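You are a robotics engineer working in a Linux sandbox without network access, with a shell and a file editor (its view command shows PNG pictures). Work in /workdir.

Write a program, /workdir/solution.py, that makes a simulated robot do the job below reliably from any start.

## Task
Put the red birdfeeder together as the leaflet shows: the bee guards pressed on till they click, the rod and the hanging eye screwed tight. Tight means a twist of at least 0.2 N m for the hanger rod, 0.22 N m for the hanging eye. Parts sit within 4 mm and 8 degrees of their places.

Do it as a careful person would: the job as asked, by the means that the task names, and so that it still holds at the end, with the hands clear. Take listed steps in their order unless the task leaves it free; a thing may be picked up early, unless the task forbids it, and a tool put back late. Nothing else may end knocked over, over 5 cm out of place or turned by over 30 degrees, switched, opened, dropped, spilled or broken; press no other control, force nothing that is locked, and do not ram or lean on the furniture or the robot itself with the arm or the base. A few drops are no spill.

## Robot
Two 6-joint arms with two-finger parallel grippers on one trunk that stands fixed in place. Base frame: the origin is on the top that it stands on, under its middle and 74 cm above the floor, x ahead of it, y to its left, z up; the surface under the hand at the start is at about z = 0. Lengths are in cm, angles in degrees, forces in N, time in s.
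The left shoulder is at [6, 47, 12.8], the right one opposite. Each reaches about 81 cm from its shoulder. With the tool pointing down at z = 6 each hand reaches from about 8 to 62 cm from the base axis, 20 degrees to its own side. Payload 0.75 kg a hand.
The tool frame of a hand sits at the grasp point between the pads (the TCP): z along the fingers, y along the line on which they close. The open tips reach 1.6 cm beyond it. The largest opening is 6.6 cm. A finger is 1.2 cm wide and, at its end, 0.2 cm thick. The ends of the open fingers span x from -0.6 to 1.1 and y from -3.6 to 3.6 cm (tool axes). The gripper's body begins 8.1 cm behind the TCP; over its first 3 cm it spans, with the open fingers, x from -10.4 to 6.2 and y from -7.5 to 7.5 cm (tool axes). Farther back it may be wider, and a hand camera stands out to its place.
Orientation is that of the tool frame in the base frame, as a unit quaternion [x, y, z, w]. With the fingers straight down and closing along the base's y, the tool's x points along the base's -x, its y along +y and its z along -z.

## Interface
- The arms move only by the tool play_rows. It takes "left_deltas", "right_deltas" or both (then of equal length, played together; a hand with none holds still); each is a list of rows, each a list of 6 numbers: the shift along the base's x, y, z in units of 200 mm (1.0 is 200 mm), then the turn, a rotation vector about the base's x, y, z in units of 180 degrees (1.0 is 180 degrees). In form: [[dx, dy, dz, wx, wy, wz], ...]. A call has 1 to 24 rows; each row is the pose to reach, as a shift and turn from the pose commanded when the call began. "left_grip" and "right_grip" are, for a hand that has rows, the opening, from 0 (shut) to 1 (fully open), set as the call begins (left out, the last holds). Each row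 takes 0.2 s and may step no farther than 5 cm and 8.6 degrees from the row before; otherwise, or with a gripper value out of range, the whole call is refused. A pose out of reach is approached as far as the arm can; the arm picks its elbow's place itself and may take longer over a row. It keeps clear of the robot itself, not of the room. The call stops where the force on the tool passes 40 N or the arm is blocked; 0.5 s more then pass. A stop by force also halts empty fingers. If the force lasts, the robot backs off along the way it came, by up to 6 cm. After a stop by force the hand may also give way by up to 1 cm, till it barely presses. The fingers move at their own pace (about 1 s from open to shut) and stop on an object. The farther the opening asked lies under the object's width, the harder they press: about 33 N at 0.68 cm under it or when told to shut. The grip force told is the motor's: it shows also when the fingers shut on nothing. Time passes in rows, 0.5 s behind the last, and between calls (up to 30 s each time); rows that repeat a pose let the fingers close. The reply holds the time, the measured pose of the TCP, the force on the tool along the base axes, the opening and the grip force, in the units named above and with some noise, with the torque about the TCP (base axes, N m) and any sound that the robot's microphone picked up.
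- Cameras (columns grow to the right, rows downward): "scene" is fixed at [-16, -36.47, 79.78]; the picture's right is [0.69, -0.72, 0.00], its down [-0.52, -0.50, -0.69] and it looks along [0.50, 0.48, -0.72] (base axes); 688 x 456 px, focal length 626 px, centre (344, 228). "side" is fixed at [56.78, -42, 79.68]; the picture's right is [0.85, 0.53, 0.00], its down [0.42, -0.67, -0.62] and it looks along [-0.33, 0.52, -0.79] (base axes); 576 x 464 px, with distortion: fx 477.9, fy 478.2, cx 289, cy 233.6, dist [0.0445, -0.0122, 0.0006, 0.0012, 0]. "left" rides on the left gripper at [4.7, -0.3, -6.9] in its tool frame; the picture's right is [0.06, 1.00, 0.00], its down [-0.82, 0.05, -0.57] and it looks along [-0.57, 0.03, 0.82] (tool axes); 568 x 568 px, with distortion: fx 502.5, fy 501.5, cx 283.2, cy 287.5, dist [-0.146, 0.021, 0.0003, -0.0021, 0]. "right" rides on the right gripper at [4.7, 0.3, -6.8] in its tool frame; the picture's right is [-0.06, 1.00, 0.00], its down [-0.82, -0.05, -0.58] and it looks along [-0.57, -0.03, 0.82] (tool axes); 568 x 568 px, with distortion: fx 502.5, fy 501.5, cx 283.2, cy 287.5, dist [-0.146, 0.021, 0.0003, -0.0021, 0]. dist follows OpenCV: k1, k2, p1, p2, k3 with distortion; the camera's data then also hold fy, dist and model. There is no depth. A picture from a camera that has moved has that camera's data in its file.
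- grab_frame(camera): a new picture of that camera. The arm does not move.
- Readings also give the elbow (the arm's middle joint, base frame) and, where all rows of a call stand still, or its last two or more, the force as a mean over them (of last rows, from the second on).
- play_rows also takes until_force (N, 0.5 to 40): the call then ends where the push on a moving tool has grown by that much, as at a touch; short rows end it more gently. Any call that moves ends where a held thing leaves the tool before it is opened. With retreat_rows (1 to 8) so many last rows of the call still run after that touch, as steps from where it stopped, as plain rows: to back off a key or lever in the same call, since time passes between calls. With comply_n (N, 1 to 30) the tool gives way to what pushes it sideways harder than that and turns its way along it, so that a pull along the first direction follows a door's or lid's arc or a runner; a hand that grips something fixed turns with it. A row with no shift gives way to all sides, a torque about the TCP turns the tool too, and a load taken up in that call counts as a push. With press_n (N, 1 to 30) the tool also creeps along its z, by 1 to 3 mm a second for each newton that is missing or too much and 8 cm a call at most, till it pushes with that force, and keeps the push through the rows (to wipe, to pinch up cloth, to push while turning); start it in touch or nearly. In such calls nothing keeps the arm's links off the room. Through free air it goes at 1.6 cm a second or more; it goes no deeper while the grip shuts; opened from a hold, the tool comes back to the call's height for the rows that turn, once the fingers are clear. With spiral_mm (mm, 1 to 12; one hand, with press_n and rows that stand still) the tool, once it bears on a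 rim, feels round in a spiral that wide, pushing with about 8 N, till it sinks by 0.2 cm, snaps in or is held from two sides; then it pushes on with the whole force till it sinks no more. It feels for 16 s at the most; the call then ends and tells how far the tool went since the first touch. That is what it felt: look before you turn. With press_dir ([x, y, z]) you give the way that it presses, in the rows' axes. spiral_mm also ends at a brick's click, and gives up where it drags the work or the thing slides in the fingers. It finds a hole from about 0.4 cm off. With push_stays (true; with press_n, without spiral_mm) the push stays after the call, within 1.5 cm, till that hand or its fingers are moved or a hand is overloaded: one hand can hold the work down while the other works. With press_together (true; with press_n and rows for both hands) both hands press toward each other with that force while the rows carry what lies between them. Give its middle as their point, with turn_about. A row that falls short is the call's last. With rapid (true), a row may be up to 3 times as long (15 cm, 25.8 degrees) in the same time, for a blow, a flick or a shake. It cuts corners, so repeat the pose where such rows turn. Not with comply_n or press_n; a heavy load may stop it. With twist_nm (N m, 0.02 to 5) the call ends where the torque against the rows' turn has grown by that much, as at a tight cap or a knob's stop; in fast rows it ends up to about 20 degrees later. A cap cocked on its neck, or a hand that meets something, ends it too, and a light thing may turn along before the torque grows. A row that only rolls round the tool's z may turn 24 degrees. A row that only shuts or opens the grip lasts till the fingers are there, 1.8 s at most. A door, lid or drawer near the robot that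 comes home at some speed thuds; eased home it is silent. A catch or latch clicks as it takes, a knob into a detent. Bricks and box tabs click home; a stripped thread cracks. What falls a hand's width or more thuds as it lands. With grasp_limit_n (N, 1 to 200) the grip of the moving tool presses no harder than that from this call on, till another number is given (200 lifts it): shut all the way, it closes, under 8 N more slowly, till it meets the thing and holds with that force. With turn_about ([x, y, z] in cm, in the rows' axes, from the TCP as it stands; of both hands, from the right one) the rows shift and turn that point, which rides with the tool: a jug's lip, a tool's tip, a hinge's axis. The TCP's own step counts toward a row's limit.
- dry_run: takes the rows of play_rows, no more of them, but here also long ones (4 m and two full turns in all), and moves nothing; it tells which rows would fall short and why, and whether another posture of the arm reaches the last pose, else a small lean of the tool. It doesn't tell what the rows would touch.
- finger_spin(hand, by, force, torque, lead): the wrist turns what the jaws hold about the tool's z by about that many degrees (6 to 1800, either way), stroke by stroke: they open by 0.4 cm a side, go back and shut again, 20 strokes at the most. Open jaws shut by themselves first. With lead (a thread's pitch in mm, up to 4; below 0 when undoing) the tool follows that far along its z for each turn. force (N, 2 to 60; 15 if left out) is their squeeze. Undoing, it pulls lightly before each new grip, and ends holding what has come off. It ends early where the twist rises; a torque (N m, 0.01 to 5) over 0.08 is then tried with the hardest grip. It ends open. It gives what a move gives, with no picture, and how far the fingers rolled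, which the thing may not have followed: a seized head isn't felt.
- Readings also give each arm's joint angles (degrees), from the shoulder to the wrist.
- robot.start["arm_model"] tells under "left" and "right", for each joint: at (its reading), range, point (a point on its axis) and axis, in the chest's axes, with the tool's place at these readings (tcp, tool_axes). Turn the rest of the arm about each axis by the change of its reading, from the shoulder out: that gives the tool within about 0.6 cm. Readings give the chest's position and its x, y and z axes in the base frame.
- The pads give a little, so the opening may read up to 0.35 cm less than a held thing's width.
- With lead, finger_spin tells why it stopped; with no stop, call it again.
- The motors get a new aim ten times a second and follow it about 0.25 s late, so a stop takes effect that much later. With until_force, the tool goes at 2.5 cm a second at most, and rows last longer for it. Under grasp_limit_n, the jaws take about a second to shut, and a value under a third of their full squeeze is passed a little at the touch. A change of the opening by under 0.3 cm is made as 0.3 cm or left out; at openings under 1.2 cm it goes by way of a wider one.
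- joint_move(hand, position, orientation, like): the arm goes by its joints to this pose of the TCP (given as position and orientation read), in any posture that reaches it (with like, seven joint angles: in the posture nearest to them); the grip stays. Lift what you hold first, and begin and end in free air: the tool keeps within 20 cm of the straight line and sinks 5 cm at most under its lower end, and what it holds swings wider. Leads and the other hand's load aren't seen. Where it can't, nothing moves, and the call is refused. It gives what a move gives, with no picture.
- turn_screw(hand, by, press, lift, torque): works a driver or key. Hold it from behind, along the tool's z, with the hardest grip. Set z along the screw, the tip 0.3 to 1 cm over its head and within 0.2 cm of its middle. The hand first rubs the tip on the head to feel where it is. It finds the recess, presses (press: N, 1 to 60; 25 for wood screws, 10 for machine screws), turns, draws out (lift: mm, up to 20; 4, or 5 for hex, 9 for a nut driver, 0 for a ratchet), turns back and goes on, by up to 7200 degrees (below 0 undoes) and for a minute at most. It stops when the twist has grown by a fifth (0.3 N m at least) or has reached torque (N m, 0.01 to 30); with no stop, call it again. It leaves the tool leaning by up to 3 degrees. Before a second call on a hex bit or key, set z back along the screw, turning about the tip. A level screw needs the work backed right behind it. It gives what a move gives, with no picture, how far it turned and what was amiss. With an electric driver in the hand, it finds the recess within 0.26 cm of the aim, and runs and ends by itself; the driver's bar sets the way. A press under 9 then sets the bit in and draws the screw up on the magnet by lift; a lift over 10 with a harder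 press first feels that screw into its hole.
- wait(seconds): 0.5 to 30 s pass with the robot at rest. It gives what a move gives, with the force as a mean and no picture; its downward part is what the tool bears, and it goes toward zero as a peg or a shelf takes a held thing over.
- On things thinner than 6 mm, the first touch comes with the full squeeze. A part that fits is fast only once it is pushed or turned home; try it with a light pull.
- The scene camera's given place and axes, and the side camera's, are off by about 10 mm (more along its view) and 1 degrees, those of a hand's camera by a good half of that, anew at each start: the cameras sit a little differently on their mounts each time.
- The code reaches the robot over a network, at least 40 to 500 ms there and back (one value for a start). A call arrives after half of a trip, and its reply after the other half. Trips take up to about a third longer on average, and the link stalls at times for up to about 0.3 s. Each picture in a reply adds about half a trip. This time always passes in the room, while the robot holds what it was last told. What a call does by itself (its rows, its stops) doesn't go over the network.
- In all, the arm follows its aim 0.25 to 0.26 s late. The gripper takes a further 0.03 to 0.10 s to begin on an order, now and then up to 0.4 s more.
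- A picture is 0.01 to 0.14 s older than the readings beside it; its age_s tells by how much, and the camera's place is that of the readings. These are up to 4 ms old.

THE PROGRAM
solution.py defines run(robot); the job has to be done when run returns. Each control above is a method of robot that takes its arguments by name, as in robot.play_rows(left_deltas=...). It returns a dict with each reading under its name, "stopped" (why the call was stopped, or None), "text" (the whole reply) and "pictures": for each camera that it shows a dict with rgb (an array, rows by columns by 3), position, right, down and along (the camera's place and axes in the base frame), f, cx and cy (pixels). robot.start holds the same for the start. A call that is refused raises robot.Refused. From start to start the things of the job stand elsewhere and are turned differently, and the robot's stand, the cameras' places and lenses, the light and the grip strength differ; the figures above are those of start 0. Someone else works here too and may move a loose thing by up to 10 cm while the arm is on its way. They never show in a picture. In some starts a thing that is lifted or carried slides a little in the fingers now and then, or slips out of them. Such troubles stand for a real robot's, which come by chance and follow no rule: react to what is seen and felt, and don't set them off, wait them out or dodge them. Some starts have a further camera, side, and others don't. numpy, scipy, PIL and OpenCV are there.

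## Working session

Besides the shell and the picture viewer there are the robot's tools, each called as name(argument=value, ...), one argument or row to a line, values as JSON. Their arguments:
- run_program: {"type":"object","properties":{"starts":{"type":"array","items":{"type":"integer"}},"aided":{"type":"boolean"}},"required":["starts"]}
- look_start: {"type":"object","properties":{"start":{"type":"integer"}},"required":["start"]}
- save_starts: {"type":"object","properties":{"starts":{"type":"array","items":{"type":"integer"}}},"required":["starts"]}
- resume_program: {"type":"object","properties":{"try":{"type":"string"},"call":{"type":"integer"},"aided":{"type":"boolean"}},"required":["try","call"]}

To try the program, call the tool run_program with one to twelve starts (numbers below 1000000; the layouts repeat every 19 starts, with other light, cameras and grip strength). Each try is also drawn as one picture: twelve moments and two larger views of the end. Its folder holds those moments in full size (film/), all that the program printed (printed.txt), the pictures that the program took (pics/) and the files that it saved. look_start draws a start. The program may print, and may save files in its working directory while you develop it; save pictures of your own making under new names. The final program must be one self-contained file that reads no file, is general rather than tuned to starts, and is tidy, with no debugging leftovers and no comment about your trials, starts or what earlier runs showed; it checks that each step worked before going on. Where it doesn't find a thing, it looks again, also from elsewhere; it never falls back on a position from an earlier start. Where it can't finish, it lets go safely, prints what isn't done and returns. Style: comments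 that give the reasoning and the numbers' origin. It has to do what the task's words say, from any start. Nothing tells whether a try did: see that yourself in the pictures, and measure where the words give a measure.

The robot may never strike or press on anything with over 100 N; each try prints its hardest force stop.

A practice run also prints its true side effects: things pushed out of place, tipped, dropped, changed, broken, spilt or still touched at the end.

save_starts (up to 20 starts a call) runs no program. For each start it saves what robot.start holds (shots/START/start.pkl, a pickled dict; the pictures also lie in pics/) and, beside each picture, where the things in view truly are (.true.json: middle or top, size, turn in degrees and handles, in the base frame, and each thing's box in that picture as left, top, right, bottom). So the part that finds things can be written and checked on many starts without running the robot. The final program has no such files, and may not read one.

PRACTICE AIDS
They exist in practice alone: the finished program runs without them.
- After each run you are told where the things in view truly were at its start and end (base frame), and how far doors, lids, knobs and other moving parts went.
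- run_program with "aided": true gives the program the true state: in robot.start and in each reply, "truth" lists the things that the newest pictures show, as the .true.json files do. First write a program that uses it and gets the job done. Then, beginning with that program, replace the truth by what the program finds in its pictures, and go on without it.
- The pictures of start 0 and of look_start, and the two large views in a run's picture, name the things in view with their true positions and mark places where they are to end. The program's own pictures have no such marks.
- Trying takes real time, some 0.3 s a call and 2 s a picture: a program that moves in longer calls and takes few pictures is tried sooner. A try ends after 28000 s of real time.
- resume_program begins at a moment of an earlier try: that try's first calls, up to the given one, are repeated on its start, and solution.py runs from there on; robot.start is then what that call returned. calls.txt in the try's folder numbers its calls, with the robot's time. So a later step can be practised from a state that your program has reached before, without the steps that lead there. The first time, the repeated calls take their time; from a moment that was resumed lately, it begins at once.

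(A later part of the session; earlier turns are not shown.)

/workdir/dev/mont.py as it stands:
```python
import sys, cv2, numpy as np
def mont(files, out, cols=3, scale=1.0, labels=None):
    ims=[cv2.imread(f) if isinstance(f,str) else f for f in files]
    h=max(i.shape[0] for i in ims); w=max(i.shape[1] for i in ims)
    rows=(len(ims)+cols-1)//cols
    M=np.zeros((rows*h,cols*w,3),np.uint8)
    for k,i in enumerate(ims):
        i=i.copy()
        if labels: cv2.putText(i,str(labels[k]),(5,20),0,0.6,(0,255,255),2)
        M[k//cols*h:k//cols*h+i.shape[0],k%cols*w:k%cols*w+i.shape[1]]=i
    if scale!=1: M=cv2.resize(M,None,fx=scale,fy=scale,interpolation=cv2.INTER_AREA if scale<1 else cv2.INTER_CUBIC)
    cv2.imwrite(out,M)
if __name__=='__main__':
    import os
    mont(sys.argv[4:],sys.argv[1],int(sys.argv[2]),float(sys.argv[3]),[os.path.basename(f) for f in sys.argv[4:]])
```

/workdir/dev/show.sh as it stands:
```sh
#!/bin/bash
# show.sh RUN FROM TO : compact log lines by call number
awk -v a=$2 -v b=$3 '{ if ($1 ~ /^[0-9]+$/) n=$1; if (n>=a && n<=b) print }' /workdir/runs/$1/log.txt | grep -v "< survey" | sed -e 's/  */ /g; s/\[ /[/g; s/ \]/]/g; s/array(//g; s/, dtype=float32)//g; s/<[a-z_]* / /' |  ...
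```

```bash
cd /workdir && cat src/80_job.py; cat build.sh; cat dev/x2.py; cat dev/x2sum.sh; cat dev/sh2.sh
```

```text
# -------------------------------------------------------------------- the job

@dataclass
class Seat:
    """How a kind of part goes onto the feeder. The heights were measured with the fingers."""
    target: Kind            # what it is put over
    foot: float             # the height of the part's foot once it is on
    home: float = None      # and once it is screwed home
    lean: tuple = (-24, 24)         # how far the hand may lean
    sight: tuple = (-0.25, 0, 1)    # a line of sight past the held part, in the tool frame
    doubt: float = 0.9      # how far around its known place the target is sought; a peg's is known to 0.3 cm

    @property
    def top(self):
        return self.target.height


# Leaning back, the camera could not see past the cover. Leaning by over 16 degrees, it sees a peg
# so slantwise that 2 mm of doubt in height are more than a flower's or guard's bore forgives.
SEATS = {COVER: Seat(POST, 2.6, lean=(0, 8), sight=(-1.66, 0, 1)),
         FLOWER: Seat(PEG, 3.8, lean=(-16, 16), doubt=0.45),
         GUARD: Seat(PEG, 4.7, lean=(-16, 16), doubt=0.45),
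         ROD: Seat(STUD, 6.1, 5.5, lean=(0, 0), sight=(-0.21, 0, 1)),
         MOAT: Seat(ROD_TOP, 12.7, sight=(-0.24, 0.35, 1)),
         EYE: Seat(ROD_TIP, 15.6, 15.3, lean=(0, 0))}
SEATS[KNURL] = SEATS[ROD]
# An upright hand reaches over the rod's top up to 52 cm from its shoulder; the feeder may yet slide.
WORK_REACH = 50.5
# The reading of the twist holds 0.06 N m of the wrist's own friction and 0.02 N m of noise.
# This leaves about 0.29 N m in the thread, a third more than the eye needs.
TIGHT = 0.35
TIP = np.array([0.3, 0, 1.6])       # the middle of the shut fingertips, in the tool frame
UPRIGHT = AXES[LEANS == 0][0]


class Job(Hands):
    def __init__(self, robot):
        super().__init__(robot)
        self.pegs = None        # their places, and how many parts each one bears, while that is sure
        self.first_peg = 0.0    # its bearing, by which the pegs keep their order while the cover turns a little
        self.pressed = np.zeros(5)      # how well each one's guard has been pressed

    @property
    def dish(self):
        return max(self.candidates(DISH), key=lambda part: part.sightings)

    @property
    def main(self):
        """The arm that does the screwing."""
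        return self.nearest(self.dish.place)

    def inspect(self, arm):
        """Look at the feeder from above, while it has no rod: where it is, and what is on it."""
        dish = self.dish
        shot = self.regard(arm, dish.place + 5 * UP, 22)
        covered = COVER.shows(shot, dish.place + SEATS[COVER].foot * UP) > 0.8
        middle = (STUD if covered else POST).measure(shot, dish.place, 1.5)
        if not middle:
            dish.sightings = 0
            raise Trouble("the feeder isn't where it was")
        dish.place = middle.place
        self.loose[COVER.name] = int(not covered)
        if not covered:
            return
        # The five pegs stand 5 cm from the middle. Each has a dark dot on top, unless a guard hides it.
        # Glare makes the red cover as pale as a flower, but only a flower has an edge.
        round_about = dish.place + circle(5.0, 0, 360)
        pale = shot.rgb[..., 2] / (shot.rgb[..., 0] + 0.1) * ramp(shot.rgb[..., 0], 0.35, 0.5)

        def around(image, r, z):
            return shot.read(shot.project(round_about[:, None] + circle(r, z, 16)), image)

        flower = np.median(around(pale, 1.25, 4.9) - around(pale, 2.05, 4.9), 1)
        guard = around(shot.tint("yellow"), 0.4, 6.4).mean(1)
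        dot = (around(shot.tint("dim"), 0.07, PEG.height) - around(shot.tint("dim"), 0.27, PEG.height)).mean(1)
        best = (flower + guard + 2 * dot).reshape(5, 72).sum(0).argmax()
        self.first_peg += wrap(best - self.first_peg, 72)
        pegs = (round(self.first_peg) + 72 * np.arange(5)) % 360
        parts = np.where(guard[pegs] > 0.25, 2, flower[pegs] > 0.25)
        DBG.append(('pegs', flower[pegs], guard[pegs], dot[pegs]))
        if (dot[pegs][parts == 0] > 0.08).sum() < (parts == 0).sum() - 2:
            raise Trouble("the cover's pegs aren't to be seen")
        self.pegs = round_about[pegs], parts
        self.loose[FLOWER.name], self.loose[GUARD.name] = (parts < 1).sum(), (parts < 2).sum()

    def lookout(self, arm, kind, place, R, held):
        """Where the TCP has to be for the camera to see a place of the feeder past the held part."""
        seat = SEATS[kind]
        sight, camera = R @ seat.sight, R @ arm.camera[0]
        z = self.room.top + 1.2 - held[..., 2:] + camera[..., 2:]
        return place + seat.top * UP + sight * (z - seat.top) / sight[..., 2:] - camera

    def fits(self, arm, kind, places, without):
        """The cost of setting a part on the feeder, by place, lean and yaw."""
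        shape, places, without = hand(kind.opening, kind), places[:, None, None], [self.dish, *without]
        seated = places + SEATS[kind].foot * UP + grasp(kind, AXES)
        poses = [seated, seated + hover(kind, AXES), self.lookout(arm, kind, places, AXES, -grasp(kind, AXES))]
        cost = np.max([self.room.cost(arm, p, AXES, shape, without) for p in poses], 0)
        cost[:, (LEANS < SEATS[kind].lean[0]) | (LEANS > SEATS[kind].lean[1])] = np.inf
        return cost

    def routes(self, kind, places, part):
        """The arms that may set a part on the places, what that costs them, and what it costs from other spots."""
        arms = [self.main] if kind in (ROD, EYE) else self.arms
        fits = np.array([self.fits(arm, kind, places, [part]) for arm in arms])
        setting = fits.min((1, 3))[:, None, :, None]

        def onward(spots):
            cost = (np.array([self.room.holds(arm, kind, spots, [part]) for arm in arms]) + setting).min((0, 2))
            return np.minimum(cost, np.roll(cost, len(YAWS) // 2, 1)) if not kind.round else cost.min(1)[:, None] + 0 * YAWS

        return arms, fits, onward

    def upright(self, kind, places):
        """The known parts of a kind, once those that lie otherwise have been stood up."""
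        for _ in range(4):
            parts = self.candidates(kind)
            fallen = [part for part in parts if part.kind.rights]
            if not fallen:
                return parts
            self.turn_up(fallen[0], self.routes(kind, places, fallen[0])[2])
        raise Trouble(f"the {kind.name} doesn't stay upright")

    def fetch(self, kind, places):
        """Pick up a part with an arm that can set it on one of the places; gives the arm, place and axes.

        Where no arm can do both with ease, the part is first moved to a spot that suits.
        """
        parts, moved = self.upright(kind, places), False
        while True:
            plans = []
            for part in parts:
                arms, fits, onward = self.routes(kind, places, part)
                cost = np.array([self.room.grips(arm, part) for arm in arms]) + fits.min((1, 3))[..., None]
                # Far parts go first, while the pegs that their arm can reach are still free.
                rank = min(cost.min(), 99) if cost.min() > 4 else -apart(part.place, self.main.shoulder)
                plans.append((rank, part, cost, fits, onward))
            _, part, cost, fits, onward = min(plans, key=lambda plan: plan[0])
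            if moved or cost.min() <= 4 or not self.carry(part, onward, cost.min() + 1):
                break
            parts, moved = [part], True
        if not np.isfinite(cost.min()):
            raise Trouble(f"no arm gets the {kind.name} to its place")
        a, lean, yaw = least(cost)
        place, second = least(fits[a, :, lean])
        self.pick(arms[a], part, AXES[lean, yaw])
        return arms[a], places[place], AXES[lean, second]

    def sight(self, arm, place, R):
        """Look past the held part at where it is to go; gives the top of that."""
        kind, seat = arm.load.kind, SEATS[arm.load.kind]
        self.travel(arm, self.lookout(arm, kind, place, R, R @ arm.held), R)
        shot = arm.look()
        yaw = arm.load.yaw + bearing(-R[:, 0]) - bearing(-arm.upright[:, 0])
        held = kind.measure(shot, arm.spot(arm.held), 0.5, yaw, held=True)
        if not held or apart(held.place, arm.spot(arm.held)) > 0.15:
            raise Trouble(f"the {kind.name} has moved in the fingers")
        target = seat.target.measure(shot, place, seat.doubt)
        if not target:
            self.dish.sightings = 0
            raise Trouble(f"the {seat.target.name} isn't where it was")
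        # The flat view past the cover can only confirm the place.
        return at_height(place if kind is COVER else target.place, seat.top)

    def insert(self, arm, target, R):
        """Lower the held part over the target; tells whether it went down to its seat."""
        def lower(z):       # a part that catches stays up, where the soft arm presses it with 9 N for each cm too far
            if arm.sink(arm.held, z - 0.2) > 0.55:
                arm.wiggle(target, arm.held)
            return abs(arm.spot(arm.held)[2] - z) < 0.4

        seat = SEATS[arm.load.kind]
        arm.approach(target, arm.held, R, 0.1)
        if seat.top - seat.foot > 1:
            lower(seat.top - 0.75)
            if arm.spot(arm.held)[2] > seat.top - 0.4:
                return False
        if seat.top - seat.foot > 2:        # too long a way for the shoulder's arc
            arm.move(at_height(target, seat.foot + 0.3) - R @ arm.held, R, step=0.5, until_force=10)
        return lower(seat.foot)

    def mount(self, kind, places):
        """Set a part on one of the places; gives the arm, which still holds it."""
        arm, place, R = self.fetch(kind, places)
        self.pegs = None
        for _ in range(3):
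            target = self.sight(arm, place, R)
            if self.insert(arm, target, R):
                self.loose[kind.name] -= 1
                self.room.top = max(self.room.top, SEATS[kind].foot + kind.height)
                if SEATS[kind].target is not PEG:
                    self.dish.place = at_height(target, 0)
                return arm
            arm.sink(arm.held, SEATS[kind].top + 1.2)
        raise Trouble(f"the {kind.name} doesn't go on")

    def return_to(self, arm, kind):
        """Take the open hand down to a part that already sits on its thread."""
        R = AXES[least(self.fits(arm, kind, self.dish.place[None], [])[0])]
        foot = self.dish.place + SEATS[kind].foot * UP
        self.travel(arm, foot + grasp(kind, R) + hover(kind, R), R, 6.6)
        seen = kind.measure(arm.look(), foot, 2.0)
        if not seen:
            self.dish.sightings = 0
            raise Trouble(f"the {kind.name} isn't where it was")
        self.dish.place = at_height(seen.place, 0)
        R = R if kind.round else turn([0, 0, wrap(seen.yaw - bearing(-R[:, 0]), 180)]) @ R
        arm.approach(seen.place + kind.grip[1] * UP, kind.pad, R, 0.3, kind.opening)

    def regrip(self, arm, kind, foot):
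        """Find the part on its thread between the open fingers, and close them squarely on it."""
        yaw = bearing(-arm.pose()[1][:, 0])
        seen = kind.measure(arm.look(), at_height(self.dish.place, foot), 0.8, yaw, held=True)
        if not seen:
            raise Trouble(f"the {kind.name} isn't between the fingers")
        self.dish.place = at_height(seen.place, 0)
        target, R = seen.place + kind.grip[1] * UP, tool_axes(yaw if kind.round else seen.yaw)
        if apart(target, arm.spot(kind.pad)) > 0.15 or np.linalg.norm(turn_of(R @ arm.pose()[1].T)[:2]) > 1.2:
            arm.approach(target, kind.pad, R, 0.1)
        if abs(arm.spot(kind.pad)[2] - target[2]) > 0.15:
            arm.sink(kind.pad, target[2])
        arm.grip(0)
        if abs(arm.width - kind.width) > 0.35:
            raise Trouble(f"the fingers didn't close on the {kind.name} as they should")

    def tighten(self, arm):
        """Turn on in small steps and read the twist at rest; tells whether it gets tight in this stroke.

        Only the table's friction holds the feeder, with 0.02 N m for each N of push. That spares the
        thread; where the feeder turns along too early, the push is raised.
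        """
        for push in (17, 21, 25):
            arm.bear(-push * UP)
            twists = []
            while len(twists) < 7 and arm.spin_left() > 5:
                arm.spin(5, step=2.5)
                twists.append(arm.torque[2])
                if twists[-1] > TIGHT + 0.03 or sum(twists[-2:]) > 2 * TIGHT:
                    return True
            if max(twists, default=0) < 0.12:
                break
        return False

    def screw(self, arm, kind):
        """Screw a part tight that sits on its thread: quick strokes run it down till the twist rises."""
        seat, turned = SEATS[kind], 0.0
        period = 10 if kind.round else 180      # the eye's ring has to pass between the fingers
        arm.load = None
        arm.grip(kind.opening)
        for _ in range(20):
            arm.spin(-((330 - arm.spin_left()) // period * period))
            self.regrip(arm, kind, max(seat.foot - turned / 3600, seat.home))        # the pitch is 1 mm
            stroke = arm.spin_left()
            arm.bear(-12 * UP)
            snug = arm.spin(stroke, twist_nm=0.15)["stopped"] or arm.torque[2] > 0.17
            tight = snug and self.tighten(arm)
            turned += stroke - arm.spin_left()
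            arm.ease()
            arm.grip(kind.opening)
            if tight:
                arm.move(arm.pose()[0] + hover(kind, arm.pose()[1]), step=2.0)
                return
        raise Trouble(f"the {kind.name} doesn't get tight")

    # The steps. Each starts from what is seen, so that it can be taken up again after any trouble.

    def place_dish(self):
        """Leave the dish where it is, unless no arm could work over the top of its rod there."""
        dish = self.dish
        if apart(dish.place, self.main.shoulder) > WORK_REACH:
            handy = self.nearest(self.candidates(COVER)[0].place)

            def onward(spots):
                far = [np.linalg.norm((spots - arm.shoulder)[:, :2], axis=1) for arm in self.arms]
                cost = np.min([np.where(f < WORK_REACH - 1, 3.0 * (arm is not handy), np.inf) for f, arm in zip(far, self.arms)], 0)
                return (cost + 0.5 * np.linalg.norm(spots - dish.place, axis=1))[:, None] + 0 * YAWS

            if not self.carry(dish, onward, 20):
                raise Trouble("there is no room for the dish within reach")
        self.inspect(self.main)

    def fit_cover(self):
        if self.loose[COVER.name]:
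            self.release(self.mount(COVER, self.dish.place[None]))
        self.inspect(self.main)
        if self.loose[COVER.name]:
            raise Trouble("the cover isn't on the dish")

    def fit_on_peg(self, kind, left):
        """Add flowers or guards till only so many are left."""
        under = [FLOWER, GUARD].index(kind)
        if kind is GUARD:       # in case a flower has come off again
            self.fit_on_peg(FLOWER, 0)
        if not self.pegs:
            self.inspect(self.main)
        if self.loose[kind.name] > left:
            places, parts = self.pegs
            if under not in parts:
                raise Trouble(f"no peg is ready for a {kind.name}")
            arm = self.mount(kind, places[parts == under])
            self.release(arm)
            self.inspect(arm if apart(arm.shoulder, self.dish.place) < 60 else self.main)
        if self.loose[kind.name] > left:
            raise Trouble(f"the {kind.name} isn't on its peg")

    def press_guard(self):
        """Press the next guard with the shut fingertips till it clicks; between the pads it would slide first."""
        self.fit_on_peg(GUARD, 0)
        peg = self.pressed.argmin()
        foot = self.pegs[0][peg] + SEATS[GUARD].foot * UP
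        p = foot + (GUARD.height + 3.5) * UP - UPRIGHT @ TIP
        a, yaw = least([self.room.cost(arm, p, UPRIGHT, hand(0)) + 0.5 * (arm is not self.busy) for arm in self.arms])
        arm, R = self.arms[a], UPRIGHT[yaw]
        self.travel(arm, p[yaw], R, 0)
        guard = GUARD.measure(arm.look(), foot, 1.2)
        if not guard:
            raise Trouble("the bee guard isn't on its peg")
        top, clicks = guard.place + GUARD.height * UP, arm.clicks
        arm.approach(top, TIP, R, 0.12)
        arm.sink(TIP, top[2] - 0.2)
        # The push leans inward, since the pegs stand near the dish's tipping edge.
        way = unit(0.12 * unit(at_height(self.dish.place - top, 0)) - UP)
        for force in range(15, 60, 4):
            stopped = arm.push(force * way)["stopped"]
            # A call is stopped at 40 N, and the click takes 0.1 cm: tips that sink more have slid off.
            if arm.clicks > clicks or stopped or arm.spot(TIP)[2] < top[2] - 0.5:
                break
        arm.ease()
        arm.sink(TIP, top[2] + 1)
        # One that has clicked gets its turn again only when the others won't: the feeder may have been turned.
        self.pressed[peg] += 3 if arm.clicks > clicks else 1
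        if arm.clicks == clicks:
            raise Trouble("the bee guard didn't click")

    def screw_on(self, kind, handle):
        if self.loose[kind.name]:
            self.mount(kind, self.dish.place[None])
        else:
            self.return_to(self.main, handle)
        self.screw(self.busy, handle)

    def fit_moat(self):
        self.room.top = ROD_TOP.height
        if self.loose[MOAT.name]:
            arm = self.mount(MOAT, self.dish.place[None])
            self.release(arm)
            self.loose[MOAT.name] = int(MOAT.shows(arm.look(), self.dish.place + SEATS[MOAT].foot * UP) < 0.5)
        if self.loose[MOAT.name]:
            raise Trouble("the moat isn't on the rod")

    def recover(self):
        """Free the working hand, and find whatever has gone missing."""
        arm, self.pegs = self.busy, None
        if arm:
            if arm.strain.any():
                arm.ease()
            if arm.load:
                arm.grip(0)
            if arm.load and arm.width < 0.4:
                arm.load.place, arm.load.sightings = at_height(arm.spot(arm.held), 0), 0
                self.room.parts.append(arm.load)
                arm.load = None
            if not arm.load:
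                arm.grip(min(arm.width + 2.2, 6.6))
            p, R = arm.pose()
            arm.move(arm.within_reach(p + 1.5 * UP, R))
            arm.reckon()
            if arm.load:
                self.put_aside(arm)
        for part in [part for part in self.room.parts if not part.sightings]:
            self.search(part.kind, part.place)

    def persist(self, step, *arguments):
        """Take a step, and take it up again after each trouble; tells whether it got done."""
        for attempt in range(8):
            try:
                if attempt:
                    self.recover()
                step(*arguments)
                return True
            except (Trouble, self.arms[0].robot.Refused) as trouble:
                print(f"Trouble: {trouble}.")
        return False

    def finish(self):
        if self.busy:
            self.rest(self.busy)


def run(robot):
    job = Job(robot)
    steps = [("looking the table over", job.survey), ("the dish", job.place_dish), ("the cover", job.fit_cover),
             *[(f"{kind.name} {5 - left}", job.fit_on_peg, kind, left) for kind in (FLOWER, GUARD) for left in range(4, -1, -1)],
             *[(f"pressing bee guard {n}", job.press_guard) for n in range(1, 6)],
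             ("the rod", job.screw_on, ROD, KNURL), ("the moat", job.fit_moat), ("the eye", job.screw_on, EYE, EYE)]
    while steps and job.persist(*steps[0][1:]):
        steps.pop(0)
    if steps:
        print("Not done:", ", ".join(step[0] for step in steps))
        job.persist(job.recover)
    else:
        print("The feeder is put together.")
    job.persist(job.finish)
#!/bin/bash
# ./build.sh            -> final program
# ./build.sh dev [STOP] -> with logging (stop before step STOP)
# ./build.sh resume RUNDIR STEP [STOP] -> with logging, resuming at a step's saved state (prints the call to resume from)
cd /workdir
if [ -z "$1" ]; then cat src/*.py | grep -v DBG > solution.py
else cat src/*.py dev/trace.py > solution.py
  if [ "$1" = dev ] && [ -n "$2" ]; then echo "STOP = $2" >> solution.py; fi
  if [ "$1" = resume ]; then python3 - "$2" "$3" "$4" >> solution.py <<'P'
import sys,glob,base64,zlib
d,step,stop=sys.argv[1:]
f=glob.glob(f'runs/{d}/state_{int(step):02d}_*.z')[0]; call=int(f[:-2].split('_')[-1])
print('RESUME = (%d, %d, %r, %r)'%(int(step),call,base64.b64encode(open(f,'rb').read()),base64.b64encode(zlib.compress(open(f'runs/{d}/start.pkl','rb').read()))))
if stop: print('STOP =',stop)
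print('resume from call',call,file=sys.stderr)
P
  fi
fi
[ -n "$1" ] && echo "$EXTRA" >> solution.py
python3 -m py_compile solution.py

_KN = {v: k for k, v in list(globals().items()) if isinstance(v, Kind)}
_wrap(Job, 'turn_up', lambda s, r: [(_KN.get(p.kind), p.place[:2], round(p.yaw), p.sightings, _tr(p.kind.name, p.place)) for p in s.room.parts if p.kind.name == _S['name']])
_wrap(Job, 'search', lambda s, r: [(_KN.get(p.kind), p.place[:2], round(p.yaw), p.sightings, _tr(p.kind.name, p.place)) for p in s.room.parts if p.kind.name == _S.get('name')])
_cup0 = cupped
def cupped(shot, place):
    r = _cup0(shot, place)
    if np.linalg.norm(place - shot.c) < 19: say('CUP', shot.call, '%.3f' % r, _tr('flower', place))
    return r
def _exp(robot):
    job = Job(robot); job.persist(job.survey); N = int(abs(job.dish.place[0]) * 100) % 2
    def choose(kind):
        return max(job.known(kind), key=lambda p: min(apart(p.place, o.place) - o.kind.radius for o in job.room.parts if o is not p) - abs(apart(p.place, job.nearest(p.place).shoulder) - 40) / 3)
    def tilted(part, kind): return lambda spots: np.min([job.room.holds(arm, kind, spots, [part], TILTED)[:, 0] for arm in job.arms], 0)
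    def lay(kind, lying, back, up, twice):
        part = choose(kind); kind.rights = (lying, back, up)
        try: ok = job.carry(part, tilted(part, lying), stand=True)
        finally: kind.rights = None
        if ok and twice: job.carry(part, tilted(part, kind), stand=True)
        part.sightings = 0
    def toss(kind, z, lean):
        part = choose(kind); arm = job.nearest(part.place); cost = job.room.grips(arm, part); R = AXES[least(cost)]
        job.pick(arm, part, R); spots = job.room.free(6, []); spot = spots[np.linalg.norm(spots - [38, 15 * np.sign(arm.shoulder[1]), 0], axis=1).argmin()]
        R = tool_axes(bearing(spot - arm.shoulder), lean); job.travel(arm, spot + z * UP, R)
        arm.grip(6.6); arm.load = None; arm.grip(6.6); arm.move(arm.pose()[0] + 5 * UP); part.place = spot; part.sightings = 0; job.room.parts.append(part)
    def mend(kind):
        job.recover(); job.upright(kind, job.dish.place[None] + circle(5, 0, 5) * (kind in (FLOWER, GUARD)))
    plan = [(GUARD, lay, LYING_GUARD, .73, .86, True), (FLOWER, toss, 8, 70), (MOAT, lay, LYING_MOAT, 2.35, 1.3, True), (FLOWER, toss, 8, 70), (ROD, toss, 6, 35), (FLOWER, toss, 8, 70), (GUARD, toss, 6, 40), (FLOWER, toss, 8, 70)]
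    for kind, f, *a in plan:
        _S['name'] = kind.name; say('CASE', kind.name, f.__name__, _S['call'])
        try: f(kind, *a)
        except Trouble as t: say('TROUBLE', t)
        say('MADE', _S['call']); say('MENDED', kind.name, job.persist(mend, kind), _S['call'])
_run0 = _exp
#!/bin/bash
for d in /workdir/runs/$1_start*; do echo -n "${d##*start}: "; grep "^CASE\|^MADE\|^MENDED\|^PRINT\|^TROUBLE\|^> turn_up\|^CUP\|Error" $d/log.txt | awk '/^CASE/{printf "\n   %s", $0; next} /^MADE/{printf " made@%s", $2; next} /^MENDED/{printf " => %s", $(NF-1); next} /turn_up/{printf " turn@%s", $3; next} /^CUP/{printf " cup%s/%s", $3, $NF; next} {sub("PRINT ",""); sub("Trouble: ",""); printf " {%s}", $0}' | sed 's/CASE //' | cut -c1-${2:-260}; echo; done
#!/bin/bash
/workdir/dev/show.sh $1 $2 $3 260 | sed 's/ tl / /; s/Tz[-0-9.]* //; s/{.*}//; s/ guess / /; s/ y[-0-9]* t\([0-9]*\) *$/ t\1/' | grep -v "${4:-XXXX}" | cut -c1-${5:-170}
```

```bash
cd /workdir && dev/sh2.sh 027_start25 255 345 " aim " 190 | head -90
```

```text
 255 420 r nod [24.04 -34.27 1.85] [-0.4 -0.] y-0 F [1.3 -0.4 1.4] w5.47 
 256 422 r grip [23.94 -34.33 1.79] [-0.7 -0.3] y-0 F [0.3 -1.2 4.2] w3.15 
 MEAS 257 pick flower held [23.86 -34.25 -0.] -> [0.04 -0.13] held:0.66 T[23.7 -34.7 0.] t0
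 258 423 r lift [24.19 -34.11 4.02] [0. 0.1] y-0 F [-0.5 0.9 -1.8] w3.15 foot [24.18 -34.14 2.22] T[23.9 -34.5 2.2] t1
TROUBLE a pose is out of reach
MADE 258
STEP 6 mend call 258 clock 423.4
> recover 258
 259 424 r grip [24.21 -34.1 4.06] [0.2 0.1] y-0 F [-0.3 -0.7 -1.6] w3.15 foot [24.21 -34.13 2.26] T[24. -34.4 2.3] t1
 260 425 r recover [24.23 -34.07 5.5] [-0.1 -0.] y-0 F [-1. -1. -1.3] w3.15 foot [24.22 -34.11 3.7] T[24. -34.4 3.7] t1
> put 261 right [24. -34. 0.] lean0
 262 429 r travel [24.72 -33.46 4.31] [5.2 3.4] y30 F [0.2 1.6 0.1] w3.15 foot [24.89 -33.39 2.53] T[24.6 -33.8 2.3] t7
 263 431 r nod [24.22 -34.01 2.48] [1.4 1.] y30 F [0.3 0.1 1.6] w3.15 foot [24.27 -34.02 0.68] T[24. -34.4 0.6] t3
 264 432 r nod [23.91 -34.23 1.77] [-0. -0.1] y30 F [-2.6 0.1 12.6] w3.15 foot [23.92 -34.27 -0.02] T[23.6 -34.6 0.] t0
 265 433 r ease [23.91 -34.26 1.77] [-0.1 -0.2] y30 F [-0.4 -0.1 0.6] w3.15 foot [23.92 -34.3 -0.02] T[23.6 -34.6 0.] t0
 266 434 r nod [23.94 -34.22 1.97] [0.2 -0.] y30 F [0.1 0.6 -1.6] w5.36 foot [23.96 -34.25 0.18] T[23.7 -34.6 0.] t0
 267 436 r release [24.12 -34.08 7.05] [0.2 0.1] y31 F [-0.4 -1.4 -1.9] w5.36 
MENDED flower True 267
CASE bee guard toss 267
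> pick 267 right bee guard[14.26 -10.25 -0.] lean0
 268 439 r travel [14.19 -10.19 7.14] [-0.3 -0.2] y75 F [-0.6 -3.2 -0.8] w6.55 
 MEAS 270 pick bee guard [14.26 -10.25 -0.] -> [0.01 0.08] body:0.96 hole:0.72,0.98 probe:2.86 T[14.3 -10.4 0.] t0
 271 442 r approach [14.88 -9.53 3.71] [0.4 1.7] y75 F [-0.4 0. 0.9] w3.55 
 272 443 r nod [14.86 -9.68 2.83] [0.2 0.8] y75 F [-0.5 0.7 0.5] w3.55 
 275 446 r nod [14.42 -9.89 2.55] [-1. 0.3] y73 F [-0.1 -0.4 1.2] w3.55 
 276 447 r grip [14.42 -9.91 2.51] [-1. 0.3] y73 F [-1.1 -0.7 4.3] w1.37 
 MEAS 277 pick bee guard held [14.26 -10.17 -0.] -> [0.02 0.01] body:0.86 probe:2.86 T[14.2 -10.4 0.] t0
 278 449 r lift [14.44 -10.03 4.29] [-1.1 -0.1] y74 F [0. -0.4 -1.9] w1.37 foot [14.42 -10.22 1.75] T[14.3 -10.6 1.8] t0
 279 452 r travel [32.13 -29.91 6.31] [31.4 20.4] y33 F [2.7 1.7 -0.6] w1.37 foot [33.45 -29.15 4.28] T[32.7 -29.8 3.7] t41
 280 454 r grip [32.11 -29.96 6.28] [31.4 20.6] y33 F [2.4 1.9 -1.1] w6.59 foot [33.43 -29.19 4.24] T[35.1 -30.3 -0.2] t90
 281 455 r grip [32.11 -29.98 6.27] [31.4 20.6] y33 F [1.5 1.5 -0.8] w6.59 
 282 456 r toss [32.37 -30.3 11.18] [31.8 19.3] y33 F [0. -1.6 -2.2] w6.59 
MADE 282
STEP 7 mend call 282 clock 456.3
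> recover 282
 283 457 r grip [32.34 -30.33 11.3] [31.8 19.3] y33 F [-0.2 -0.2 -2.7] w6.59 
 284 458 r recover [32.28 -30.29 12.83] [31.8 19.4] y33 F [0.4 0.4 -2.6] w6.59 
> search 285 bee guard [32. -30. 0.]
> search 285 bee guard [32. -30. 0.]
 286 462 r travel [32.85 -29.63 19.73] [-20.5 -11.7] y30 F [-3.8 -1.5 -2.6] w6.59 
 288 468 r travel [36.25 -29.61 8.33] [-20.1 -11.7] y30 F [0.9 1.3 1.8] w6.59 
 search [('GUARD', [22.08, 5.1]), 0, 8, 'T[22.1 4.8 0.] y58 t0'), ('GUARD', [40.95, -28.45]), 0, 5, 'T[40.8 -28.9 0.] y60 t0'), ('GUARD', [37.79, -21.97]), 0, 6, 'T[37.7 -22.4 0.] y-100 t0')
> turn_up 289 bee guard[35.25 -29.93 0.] 
> pick 289 right bee guard[35.25 -29.93 0.] lean-32
 290 486 r travel [35.44 -33.48 6.04] [0.2 30.1] y-90 F [2.9 0.5 -0.9] w6.59 
 MEAS 292 pick bee guard [35.25 -29.93 0.] -> [0.02 -0.03] yaw 267/267 body:0.93 probe:1.65 T[35.1 -30.3 -0.2] t90
 293 489 r approach [36.59 -31.56 3.83] [5.5 30.6] y-91 F [-6.8 -5.1 39.5] w3.59 
 294 492 r nod [36.66 -31.56 3.79] [5.3 30.4] y-92 F [-10. -1.2 32.6] w3.59 
 299 497 r nod [36.15 -31.1 4.5] [2.5 33.2] y-94 F [0.1 0.1 3.5] w3.59 stops so far: 1, the hardest at 44 N stopped in row 4 (right hand): the force on the tool passed its limit at 44 N (the
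 300 499 r nod [36.5 -31.23 4.39] [2.8 32.9] y-94 F [-2.6 -3.4 30.7] w3.59 stops so far: 1, the hardest at 44 N
PRINT 300 Trouble: the fingers don't get down to the bee guard.
> recover 300
 301 500 r grip [36.57 -31.24 4.4] [2.9 33.] y-94 F [-3.5 -2.2 34.3] w5.79 stops so far: 1, the hardest at 44 N
 302 501 r recover [35.81 -31.25 4.36] [0.7 32.8] y-96 F [2. 0.2 -2.1] w5.79 stops so far: 1, the hardest at 44 N
> recover 303
 304 503 r grip [35.75 -31.33 4.36] [0.5 32.6] y-97 F [-1. -0.2 1.6] w6.59 stops so far: 1, the hardest at 44 N
 305 504 r recover [35.37 -31.36 5.17] [-0.6 32.5] y-97 F [0.8 0.3 -2.6] w6.59 stops so far: 1, the hardest at 44 N
> turn_up 306 bee guard[35.27 -29.96 0.] 
> pick 306 right bee guard[35.27 -29.96 0.] lean-32
 307 515 r travel [35.08 -33.45 6.04] [-0.2 30.4] y-90 F [-0.1 0.1 0.4] w6.59 stops so far: 1, the hardest at 44 N
 MEAS 309 pick bee guard [35.27 -29.96 0.] -> [0.03 0.02] yaw 267/267 body:0.92 probe:1.66 T[35.1 -30.3 -0.2] t90
 310 518 r approach [36.28 -31.36 3.76] [4.9 30.4] y-92 F [-3. -3. 23.] w3.59 stops so far: 1, the hardest at 44 N
 311 519 r nod [36.32 -31.29 3.74] [4.9 30.2] y-92 F [-0.2 1.7 4.3] w3.59 stops so far: 2, the hardest at 46 N stopped in row 4 (right hand): the force on the tool passed its limit at 46 N (
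 312 521 r nod [36.51 -31.35 3.64] [4.9 30.] y-93 F [-10.7 -2.4 36.] w3.59 stops so far: 2, the hardest at 46 N
 317 526 r nod [36.11 -31.19 4.1] [2.4 31.9] y-93 F [0.8 1.7 3.8] w3.59 stops so far: 3, the hardest at 46 N stopped in row 3 (right hand): the force on the tool passed its limit at 45 N (th
 318 528 r nod [36.27 -31.21 4.02] [2.1 31.8] y-94 F [-10. -1. 37.6] w3.59 stops so far: 3, the hardest at 46 N
PRINT 318 Trouble: the fingers don't get down to the bee guard.
> recover 318
 319 530 r grip [36.26 -31.21 4.04] [1.9 31.8] y-94 F [-0.9 0.2 3.5] w5.79 stops so far: 4, the hardest at 46 N stopped in row 1 (right hand): the force on the tool passed its limit at 40 N 
 320 531 r recover [36.13 -31.16 5.42] [1.9 31.9] y-95 F [-0.8 0.5 -1.7] w5.79 stops so far: 4, the hardest at 46 N
> recover 321
 322 533 r grip [36.09 -31.25 5.41] [1.7 31.8] y-94 F [-0.3 -0.3 -0.9] w6.59 stops so far: 4, the hardest at 46 N
 323 534 r recover [35.93 -31.28 6.44] [1.2 31.6] y-95 F [-0.4 -0.8 -2.] w6.59 stops so far: 4, the hardest at 46 N
> turn_up 324 bee guard[35.3 -29.94 0.] 
> pick 324 right bee guard[35.3 -29.94 0.] lean-32
 325 544 r travel [35.31 -33.4 6.] [-0.1 30.4] y-90 F [2.7 1.4 -0.9] w6.59 stops so far: 4, the hardest at 46 N
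 MEAS 327 pick bee guard [35.3 -29.94 0.] -> [-0.01 -0.03] yaw 267/267 body:0.91 probe:1.65 T[35.1 -30.3 -0.2] t90
 328 547 r approach [36.55 -31.66 3.84] [5.5 30.5] y-92 F [-4.5 -2.8 30.8] w3.59 stops so far: 4, the hardest at 46 N
 329 548 r nod [36.58 -31.65 3.82] [5.7 30.3] y-92 F [0.5 0.1 4.6] w3.59 stops so far: 5, the hardest at 46 N stopped in row 2 (right hand): the force on the tool passed its limit at 44 N (t
 330 550 r nod [36.78 -31.59 3.85] [5.4 30.3] y-92 F [-0.4 1.9 3.6] w3.59 stops so far: 6, the hardest at 46 N stopped in row 4 (right hand): the force on the tool passed its limit at 42 N (
 331 552 r nod [36.92 -31.61 3.77] [5.3 30.1] y-93 F [-11. -1. 34.2] w3.59 stops so far: 6, the hardest at 46 N
 336 558 r nod [36.25 -31.28 4.5] [1.1 33.2] y-96 F [-0.7 0.8 5.4] w3.59 stops so far: 8, the hardest at 46 N stopped in row 4 (right hand): the force on the tool passed its limit at 40 N (t
 337 560 r nod [36.34 -31.26 4.5] [0.5 33.4] y-97 F [0.3 0.2 4.4] w3.59 stops so far: 9, the hardest at 46 N stopped in row 4 (right hand): the force on the tool passed its limit at 40 N (th
 338 562 r nod [36.42 -31.29 4.43] [0.4 33.2] y-98 F [-9.7 -1.9 35.7] w3.59 stops so far: 9, the hardest at 46 N
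PRINT 338 Trouble: the fingers don't get down to the bee guard.
> recover 338
 339 563 r grip [36.42 -31.3 4.47] [-0.1 33.5] y-99 F [0.2 0.2 3.2] w5.79 stops so far: 10, the hardest at 46 N stopped in row 1 (right hand): the force on the tool passed its limit at 40 N 
 340 564 r recover [36.33 -31.25 5.78] [-0.2 33.6] y-99 F [-0.2 -1. -2.5] w5.79 stops so far: 10, the hardest at 46 N
> recover 341
 342 567 r grip [36.29 -31.34 5.8] [-0.3 33.3] y-99 F [-0.9 0.1 -0.2] w6.59 stops so far: 10, the hardest at 46 N
```

```bash
cd /workdir && dev/x2sum.sh 027 200 | head -70; cat dev/trace.py
```

```text
20: 
   bee guard lay 37 made@67 turn@74 turn@95 => True
   flower toss 121 made@135 cup0.039/t0 cup0.039/t0 cup0.054/t0 cup0.054/t0 => True
   moat lay 142 made@179 turn@186 {186 a pose is out of reach.} turn@192 => True
   flower toss 213 {TROUBLE a pose is out of reach} made@223 => True
   rod toss 232 made@247 => True
   flower toss 254 {TROUBLE a pose is out of reach} made@264 => True
   bee guard toss 273 made@286 turn@293 => True
   flower toss 313 {TROUBLE a pose is out of reach} made@322 => True

21: 
   bee guard lay 37 made@70 turn@77 turn@98 => True
   flower toss 118 made@133 cup0.057/t0 cup0.057/t0 => True
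   moat lay 140 made@173 turn@180 => True
   flower toss 199 {TROUBLE the right arm was stopped on its way} made@212 => True
   rod toss 221 made@235 => True
   flower toss 243 {TROUBLE the right arm was stopped on its way} made@253 => True
   bee guard toss 262 made@277 cup0.039/t0 cup0.039/t0 turn@285 => True
   flower toss 306 {TROUBLE a pose is out of reach} made@316 => True

23: 
   bee guard lay 47 made@81 turn@88 turn@108 => True
   flower toss 128 {TROUBLE a pose is out of reach} made@139 => True
   moat lay 148 made@182 turn@189 => True
   flower toss 210 {TROUBLE a pose is out of reach} made@222 => True
   rod toss 231 made@246 => True
   flower toss 253 {TROUBLE a pose is out of reach} made@266 => True
   bee guard toss 275 made@291 turn@298 => True
   flower toss 317 {TROUBLE a pose is out of reach} made@327 => True

25: 
   bee guard lay 37 made@69 turn@76 turn@99 => True
   flower toss 122 {TROUBLE a pose is out of reach} made@132 => True
   moat lay 141 made@173 turn@180 => True
   flower toss 202 {TROUBLE a pose is out of reach} made@214 => True
   rod toss 223 made@239 => True
   flower toss 246 {TROUBLE a pose is out of reach} made@258 => True
   bee guard toss 267 made@282 turn@289 {300 the fingers don't get down to the bee guard.} turn@306 {318 the fingers don't get down to the bee guard.} turn@324 {338 the fingers don't get down to the b
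   flower toss 438 made@453 cup0.075/t0 cup0.075/t0 => True

28: 
   bee guard lay 50 made@85 turn@92 turn@114 => True
   flower toss 134 made@148 cup-0.003/t180 cup-0.003/t180 cup0.151/t0 cup0.151/t0 turn@155 cup-0.012/t180 cup-0.012/t180 cup0.097/t0 cup0.097/t0 => True
   moat lay 179 made@210 turn@217 => True
   flower toss 235 {TROUBLE the left arm was stopped on its way} made@246 => True
   rod toss 255 made@269 turn@276 => True
   flower toss 315 made@330 cup-0.004/t180 cup-0.004/t180 cup0.083/t0 cup0.083/t0 turn@337 cup-0.001/t180 cup-0.001/t180 cup0.131/t0 cup0.131/t0 => True
   bee guard toss 360 made@375 cup0.176/t0 cup0.176/t0 => True
   flower toss 410 {TROUBLE a pose is out of reach} made@422 => True

29:  cup0.052/t0 cup0.052/t0 cup0.073/t0 cup0.073/t0
   bee guard lay 47 made@83 => True
   flower toss 90 {TROUBLE a pose is out of reach} made@100 => True
   moat lay 109 made@141 turn@148 => True
   flower toss 169 {TROUBLE a pose is out of reach} made@180 => True
   rod toss 189 made@204 => True
   flower toss 211 {TROUBLE a pose is out of reach} made@222 => True
   bee guard toss 231 {TROUBLE the bee guard isn't where it was} made@234 turn@241 turn@263 => True
   flower toss 283 {TROUBLE a pose is out of reach} made@292 => True



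# ===== development only: logging and resuming =====
import pickle as _pk, sys as _sys, io as _io, zlib as _z, base64 as _b64, traceback as _tb, time as _time
np.set_printoptions(precision=2, suppress=True, linewidth=250)
_f = open('log.txt', 'w'); _S = dict(call=0, clock=0, truth=[], all={}); _SHOTS = []; RESUME = None
_J = open('joints.pkl', 'wb'); SKIP = (); LIMIT = 1e9
def say(*a): print(*a, file=_f, flush=True)
_print = print
def print(*a, **k):
    if 'file' in k: return _print(*a, **k)
    say('PRINT', _S['call'], *a); _S['troubles'] = _S.get('troubles', 0) + 1
TROUBLES = 99
class _Enough(Exception): pass
class _Proxy:
    def __init__(s, r): s.r = r; s.start = r.start; s.Refused = r.Refused
    def __getattr__(s, n):
        def f(**k):
            _S['call'] += 1
            if _S['clock'] > LIMIT or _S.get('troubles', 0) > TROUBLES: raise _Enough()
            try: o = getattr(s.r, n)(**k)
            except s.Refused as e: say('   REFUSED', n, str(e)[:200]); raise
            _S['clock'] = o.get('clock', _S['clock'])
            if o.get('truth'): _S['truth'] = o['truth']
            return o
        return f
def _extra(o): return [l[:170] for l in o['text'].split('\n') if l.strip() and not l.startswith(('left_', 'right_', 'chest', 'clock', 'left joints', 'right joints'))]
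_TN = {'dish': 'nectar dish', 'cover': 'feeder cover', 'flower': 'feeder flower', 'bee guard': 'bee guard', 'rod': 'hanger rod', 'moat': 'ant moat', 'eye': 'hanging eye'}
def _tr(name, near):
    L = sorted([t for t in _S['truth'] if t['name'] == _TN.get(name)], key=lambda t: np.linalg.norm(np.array(t['centre']) - near))
    return 'T%s y%.0f t%.0f' % (np.array([*L[0]['centre'][:2], L[0]['foot_top_z'][0]]), L[0]['yaw'], L[0]['tilt']) if L else ''
def _who(n=2):
    fr = _sys._getframe(n); names = []
    while fr and len(names) < 2:
        if fr.f_code.co_name not in ('go', 'follow', 'move', 'g', 'f') and not fr.f_code.co_name.startswith('_'): names.append(fr.f_code.co_name)
        fr = fr.f_back
    return '<'.join(names)
_play0 = Arm.play
def _play(self, rows, opening=None, **k):
    c0, q0, t0 = self.command.copy(), self.q.copy(), _S['clock']
    o = _play0(self, rows, opening, **k); p, R = self.pose()
    _pk.dump(dict(call=_S['call'], side=self.side, who=_who(), c0=c0, q0=q0, rows=np.array(rows), c1=self.command.copy(), q1=self.q.copy(), rp=self.read_p, rR=self.read_R, F=self.force, T=self.torque, t0=t0, t1=_S['clock'], stopped=o['stopped']), _J); _J.flush()
    L = ('foot %s %s' % (self.spot(self.held), _tr(self.load.kind.name, self.spot(self.held)))) if self.load else ''
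    say('  %d %.0f' % (_S['call'], _S['clock']), self.side[0], _who(), p, 'tl', np.round(R[:2, 2] * 57.3, 1), 'y%.0f' % bearing(-R[:, 0]), 'F', self.force, 'Tz%.2f' % self.torque[2], 'w%.2f' % self.width, L, k or '', *_extra(o))
    return o
Arm.play = _play
_look0 = Arm.look
def _look(self):
    s = _look0(self); s.call = _S['call']
    _SHOTS.append(dict(call=_S['call'], tag=_who(), side=self.side, q=self.q.copy(), errors=self.errors.copy(), width=self.width, truth=_S['truth'],
                       load=self.load and (self.load.kind.name, self.load.yaw, self.held, self.upright)))
    _pk.dump(_SHOTS, open('shots.pkl', 'wb')); return s
Arm.look = _look
_meas0 = Kind.measure
def _meas(self, shot, guess, reach, yaw=None, held=False):
    DBG.clear(); r = _meas0(self, shot, guess, reach, yaw, held)
    if _sys._getframe(1).f_code.co_name != 'find':
        say('  MEAS', shot.call, _who(), self.name, 'held' * held, 'guess', np.array(guess), '->', None if r is None else (r.place - guess)[:2], '' if r is None or self.round else 'yaw %.0f/%.0f' % (r.yaw, yaw),
            ' '.join('%s:%s' % (d[1], ','.join('%.2f' % x for x in d[2:])) for d in DBG), _tr(self.name if self.name in _TN else 'dish', guess))
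        _SHOTS[-1].setdefault('meas', []).append((next(k for k, v in globals().items() if v is self), np.array(guess), reach, yaw, held)); _pk.dump(_SHOTS, open('shots.pkl', 'wb'))
    return r
Kind.measure = _meas
def _wrap(cls, name, show=None):
    f0 = getattr(cls, name)
    def g(self, *a, **k):
        say('>', name, _S['call'], *[x.side if isinstance(x, Arm) else x.name if isinstance(x, Kind) else '%s%s' % (x.kind.name, x.place) if isinstance(x, Part) else
                                     ('lean%.0f' % -np.degrees(np.arcsin(x[2, 0])) if x.shape == (3, 3) else x if x.shape == (3,) else '') if isinstance(x, np.ndarray) else '' for x in a])
        r = f0(self, *a, **k)
        if show: say('<', name, show(self, r))
        return r
    setattr(cls, name, g)
for _n in ('pick', 'put', 'sight', 'screw', 'return_to', 'recover', 'search'): _wrap(Job, _n)
for _n in ('insert', 'tighten'): _wrap(Job, _n, lambda s, r: r)
_wrap(Job, 'inspect', lambda s, r: (s.pegs and s.pegs[1], DBG[-1:] if s.pegs else ''))
_wrap(Job, 'survey', lambda s, r: ([a.errors for a in s.arms], [(p.kind.name, p.place[:2], p.sightings) for p in s.room.parts]))
_cal0 = calibrate
def calibrate(*a):
    r = _cal0(*a); say('CAL', r); return r
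class _P(_pk.Pickler):
    def persistent_id(s, o):
        if isinstance(o, _Proxy): return 'robot'
        if isinstance(o, Kind) or (isinstance(o, type) and o in (Arm, Room, Part, Job)): return next(k for k, v in globals().items() if v is o)
_persist0 = Job.persist
def _persist(self, step, *a):
    _S['step'] = _S.get('step', -1) + 1
    if RESUME and _S['step'] < RESUME[0]: return True
    if RESUME and _S['step'] == RESUME[0]:
        rb = self.arms[0].robot; u = _pk.Unpickler(_io.BytesIO(_z.decompress(_b64.b64decode(RESUME[2])))); u.persistent_load = lambda k: rb if k == 'robot' else globals()[k]
        vars(self).update(u.load()); _S['call'] = RESUME[1]
    if STOP is not None and _S['step'] >= STOP or _S['step'] in SKIP: return True
    b = _io.BytesIO(); _P(b).dump(vars(self)); open('state_%02d_%d.z' % (_S['step'], _S['call']), 'wb').write(_z.compress(b.getvalue()))
    if SKIP and step.__name__ == 'press_guard': self.pressed = 9.0 * (self.pegs[1] < 2)
    say('STEP', _S['step'], step.__name__, 'call', _S['call'], 'clock', _S['clock'])
    return _persist0(self, step, *a)
Job.persist = _persist
STOP = None
_run0 = run
def run(robot):
    if RESUME: robot.start.update(_pk.loads(_z.decompress(_b64.b64decode(RESUME[3]))))
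    _pk.dump({k: ({c: {x: y for x, y in p.items() if x != 'rgb'} for c, p in v.items()} if k == 'pictures' else v) for k, v in robot.start.items()}, open('start.pkl', 'wb'))
    try: _run0(_Proxy(robot))
    except _Enough: say('PRINT ENOUGH')
    except Exception: say(_tb.format_exc()); raise
    say('END', _S['call'], _S['clock'])
```

```bash
cd /workdir && ls runs/027_start25 runs/027_start25/film | head -40; cat dev/t45.py; cat dev/lib.py; grep -n "side effect\|Side effect" -r runs/027_start25/*.txt | head
```

```text
runs/027_start25:
calls.txt
film
film.png
joints.pkl
log.txt
pics
printed.txt
shots.pkl
solution.py
start.pkl
state_00_0.z
state_01_69.z
state_02_132.z
state_03_173.z
state_04_214.z
state_05_239.z
state_06_258.z
state_07_282.z
state_08_453.z

runs/027_start25/film:
00_0s.png
01_28s.png
02_66s.png
03_107s.png
04_134s.png
05_174s.png
06_249s.png
07_317s.png
08_392s.png
09_486s.png
10_676s.png
11_796s.png
from lib import *
r=Run(sys.argv[1]); ims=[]
for c in map(int,sys.argv[2:]):
    ims.append(cv2.resize(bgr(r.shot(c).rgb),None,fx=0.7,fy=0.7,interpolation=cv2.INTER_AREA)); cv2.putText(ims[-1],str(c),(5,20),0,0.6,(255,255,0),2)
while len(ims)%4 and len(ims)>4: ims.append(ims[0]*0)
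cv2.imwrite('/tmp/a.png',np.vstack([np.hstack(ims[k:k+4]) for k in range(0,len(ims),4)]))
import glob,pickle,sys,os,types
sys.path.insert(0,'/workdir/dev')
from mont import mont
exec(compile(''.join(open(f).read() for f in sorted(glob.glob('/workdir/src/*.py'))),'SRC','exec'))
np.set_printoptions(precision=2,suppress=True,linewidth=200)
CAL={}
def arms_of(n,start=None):
    rb=types.SimpleNamespace(start=start or pickle.load(open(f'/workdir/shots/{n%19}/start.pkl','rb')))
    rb.start.setdefault('text','')
    A={s:Arm(rb,s) for s in('left','right')}
    for s in A:
        if (n,s) in CAL: A[s].errors=np.array(CAL[n,s])
    return A
def shot_of(A,v):
    a=A[v['side']]
    if 'read' in v: a.take(v['read'])
    else:
        a.q=v['q']; a.width=v['width']
        if 'rp' in v: a.read_p,a.read_R=v['rp']
        else: a.read_p,a.read_R=a.chain(a.q)[:2]
    return Shot(a,v['pic'])
def bgr(im): return np.clip(im*150,0,255).astype(np.uint8)[...,::-1].copy()
def side_view(S,c,w,z0,z1,k=60):
    d=unit(at_height(np.array(c)-S.c,0)); e=np.cross(d,UP)
    z,u=np.meshgrid(np.arange(z1,z0,-1/k),np.arange(-w,w,1/k),indexing='ij')
    im=bgr(S.read(S.project(at_height(c,0)+u[...,None]*e+z[...,None]*UP)))
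    for zz in np.arange(np.ceil(z0),z1,0.5):
        y=int((z1-zz)*k); cv2.line(im,(0,y),(im.shape[1] if zz%1==0 else 20,y),(255,255,0),1)
        if zz%1==0: cv2.putText(im,'%g'%zz,(0,y-2),0,0.5,(255,0,0),1)
    for uu in np.arange(-int(w),w,1): x=int((uu+w)*k); cv2.line(im,(x,0),(x,im.shape[0]),(255,255,0),1)
    return im
def top_view(S,c,w,z,k=60):
    im=bgr(S.from_above(np.array(c[:2])-w,np.array(c[:2])+w,z,1/k))
    for uu in np.arange(-int(w),w,1):
        x=int((uu+w)*k); cv2.line(im,(x,0),(x,im.shape[0]),(255,255,0),1); cv2.line(im,(0,x),(im.shape[0],x),(255,255,0),1)
    return im
def load(n,run='015'):
    d=f'/workdir/runs/{run}_start{n}'; st=pickle.load(open(d+'/start.pkl','rb'))
    import json; st['pictures']={k:json.load(open(f'{d}/pics/000_{k}.json')) for k in('left','right')}; A=arms_of(n,st)
    L=pickle.load(open(d+'/log.pkl','rb'))
    T={(t['name'],tuple(t['centre'])):t for v in L for t in v['truth']}
    S=[shot_of(A,v) for v in L]
    for s,v in zip(S,L): s.tag=v['tag']
    return A,S,list(T.values())
NAME={'dish':'nectar dish','cover':'feeder cover','flower':'feeder flower','guard':'bee guard','rod':'hanger rod','moat':'ant moat','eye':'hanging eye'}
if os.path.exists('/workdir/dev/cals.pkl'): CAL.update(pickle.load(open('/workdir/dev/cals.pkl','rb')))
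import json
class Run:
    """Shots of a dev run by call number."""
    def __init__(s,name):
        s.d=f'/workdir/runs/{name}'; st=pickle.load(open(s.d+'/start.pkl','rb')); s.A=arms_of(-1,st)
        s.meta={m['call']:m for m in pickle.load(open(s.d+'/shots.pkl','rb'))}
        F=[f[:-4] for f in sorted(glob.glob(s.d+'/pics/*.png'),key=lambda f:int(os.path.basename(f).split('_')[0])) if '/000_' not in f]
        s.file=dict(zip(list(s.meta)[::-1],F[::-1]))
    def shot(s,call):
        m=s.meta[call]; a=s.A[m['side']]; a.q=m['q']; a.errors=m['errors']; a.width=m['width']
        f=s.file[call]; p=json.load(open(f+'.json')); p['rgb']=cv2.imread(f+'.png')[...,::-1]
        S=Shot(a,p); S.meta=m; return S
    def joints(s):
        f=open(s.d+'/joints.pkl','rb'); L=[]
        while True:
            try: L.append(pickle.load(f))
            except EOFError: return L
def draw(S,shape,place,yaw=0,im=None,col=(255,255,0)):
    im=bgr(S.rgb) if im is None else im
    for piece in shape:
        px=S.project(place+piece@turn([0,0,yaw]).T); px=px[px.min(1)>-900]
        if len(px)>2: cv2.polylines(im,[cv2.convexHull(px.astype(np.int32))],True,col,1)
    return im
def truth_of(S,name,near=None):
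    L=[t for t in S.meta['truth'] if t['name']==NAME[name]]
    if near is not None: L.sort(key=lambda t:apart(t['centre'],near))
    return np.array([*L[0]['centre'][:2],L[0]['foot_top_z'][0]]) if L else None
import zlib,io
def state(name,step):
    d=f'/workdir/runs/{name}'; rb=types.SimpleNamespace(start=pickle.load(open(d+'/start.pkl','rb')),Refused=KeyError)
    u=pickle.Unpickler(io.BytesIO(zlib.decompress(open(glob.glob(f'{d}/state_{step:02d}_*.z')[0],'rb').read()))); u.persistent_load=lambda k: rb if k=='robot' else globals()[k]
    J=Job(rb); vars(J).update(u.load()); return J
def room_pic(room):
    im=np.dstack([room.bare*120+40]*3).astype(np.uint8); im[...,2]=np.maximum(im[...,2],np.clip(room.clutter*25,0,255).astype(np.uint8))
    im=cv2.resize(im,None,fx=2,fy=2,interpolation=0)
    for x,y,r,h in room.things(): cv2.circle(im,(int((y-LOW[1])*8),int((x-LOW[0])*8)),int(r*8),(255,255,0),1)
    return im[::-1,::-1].copy()
```

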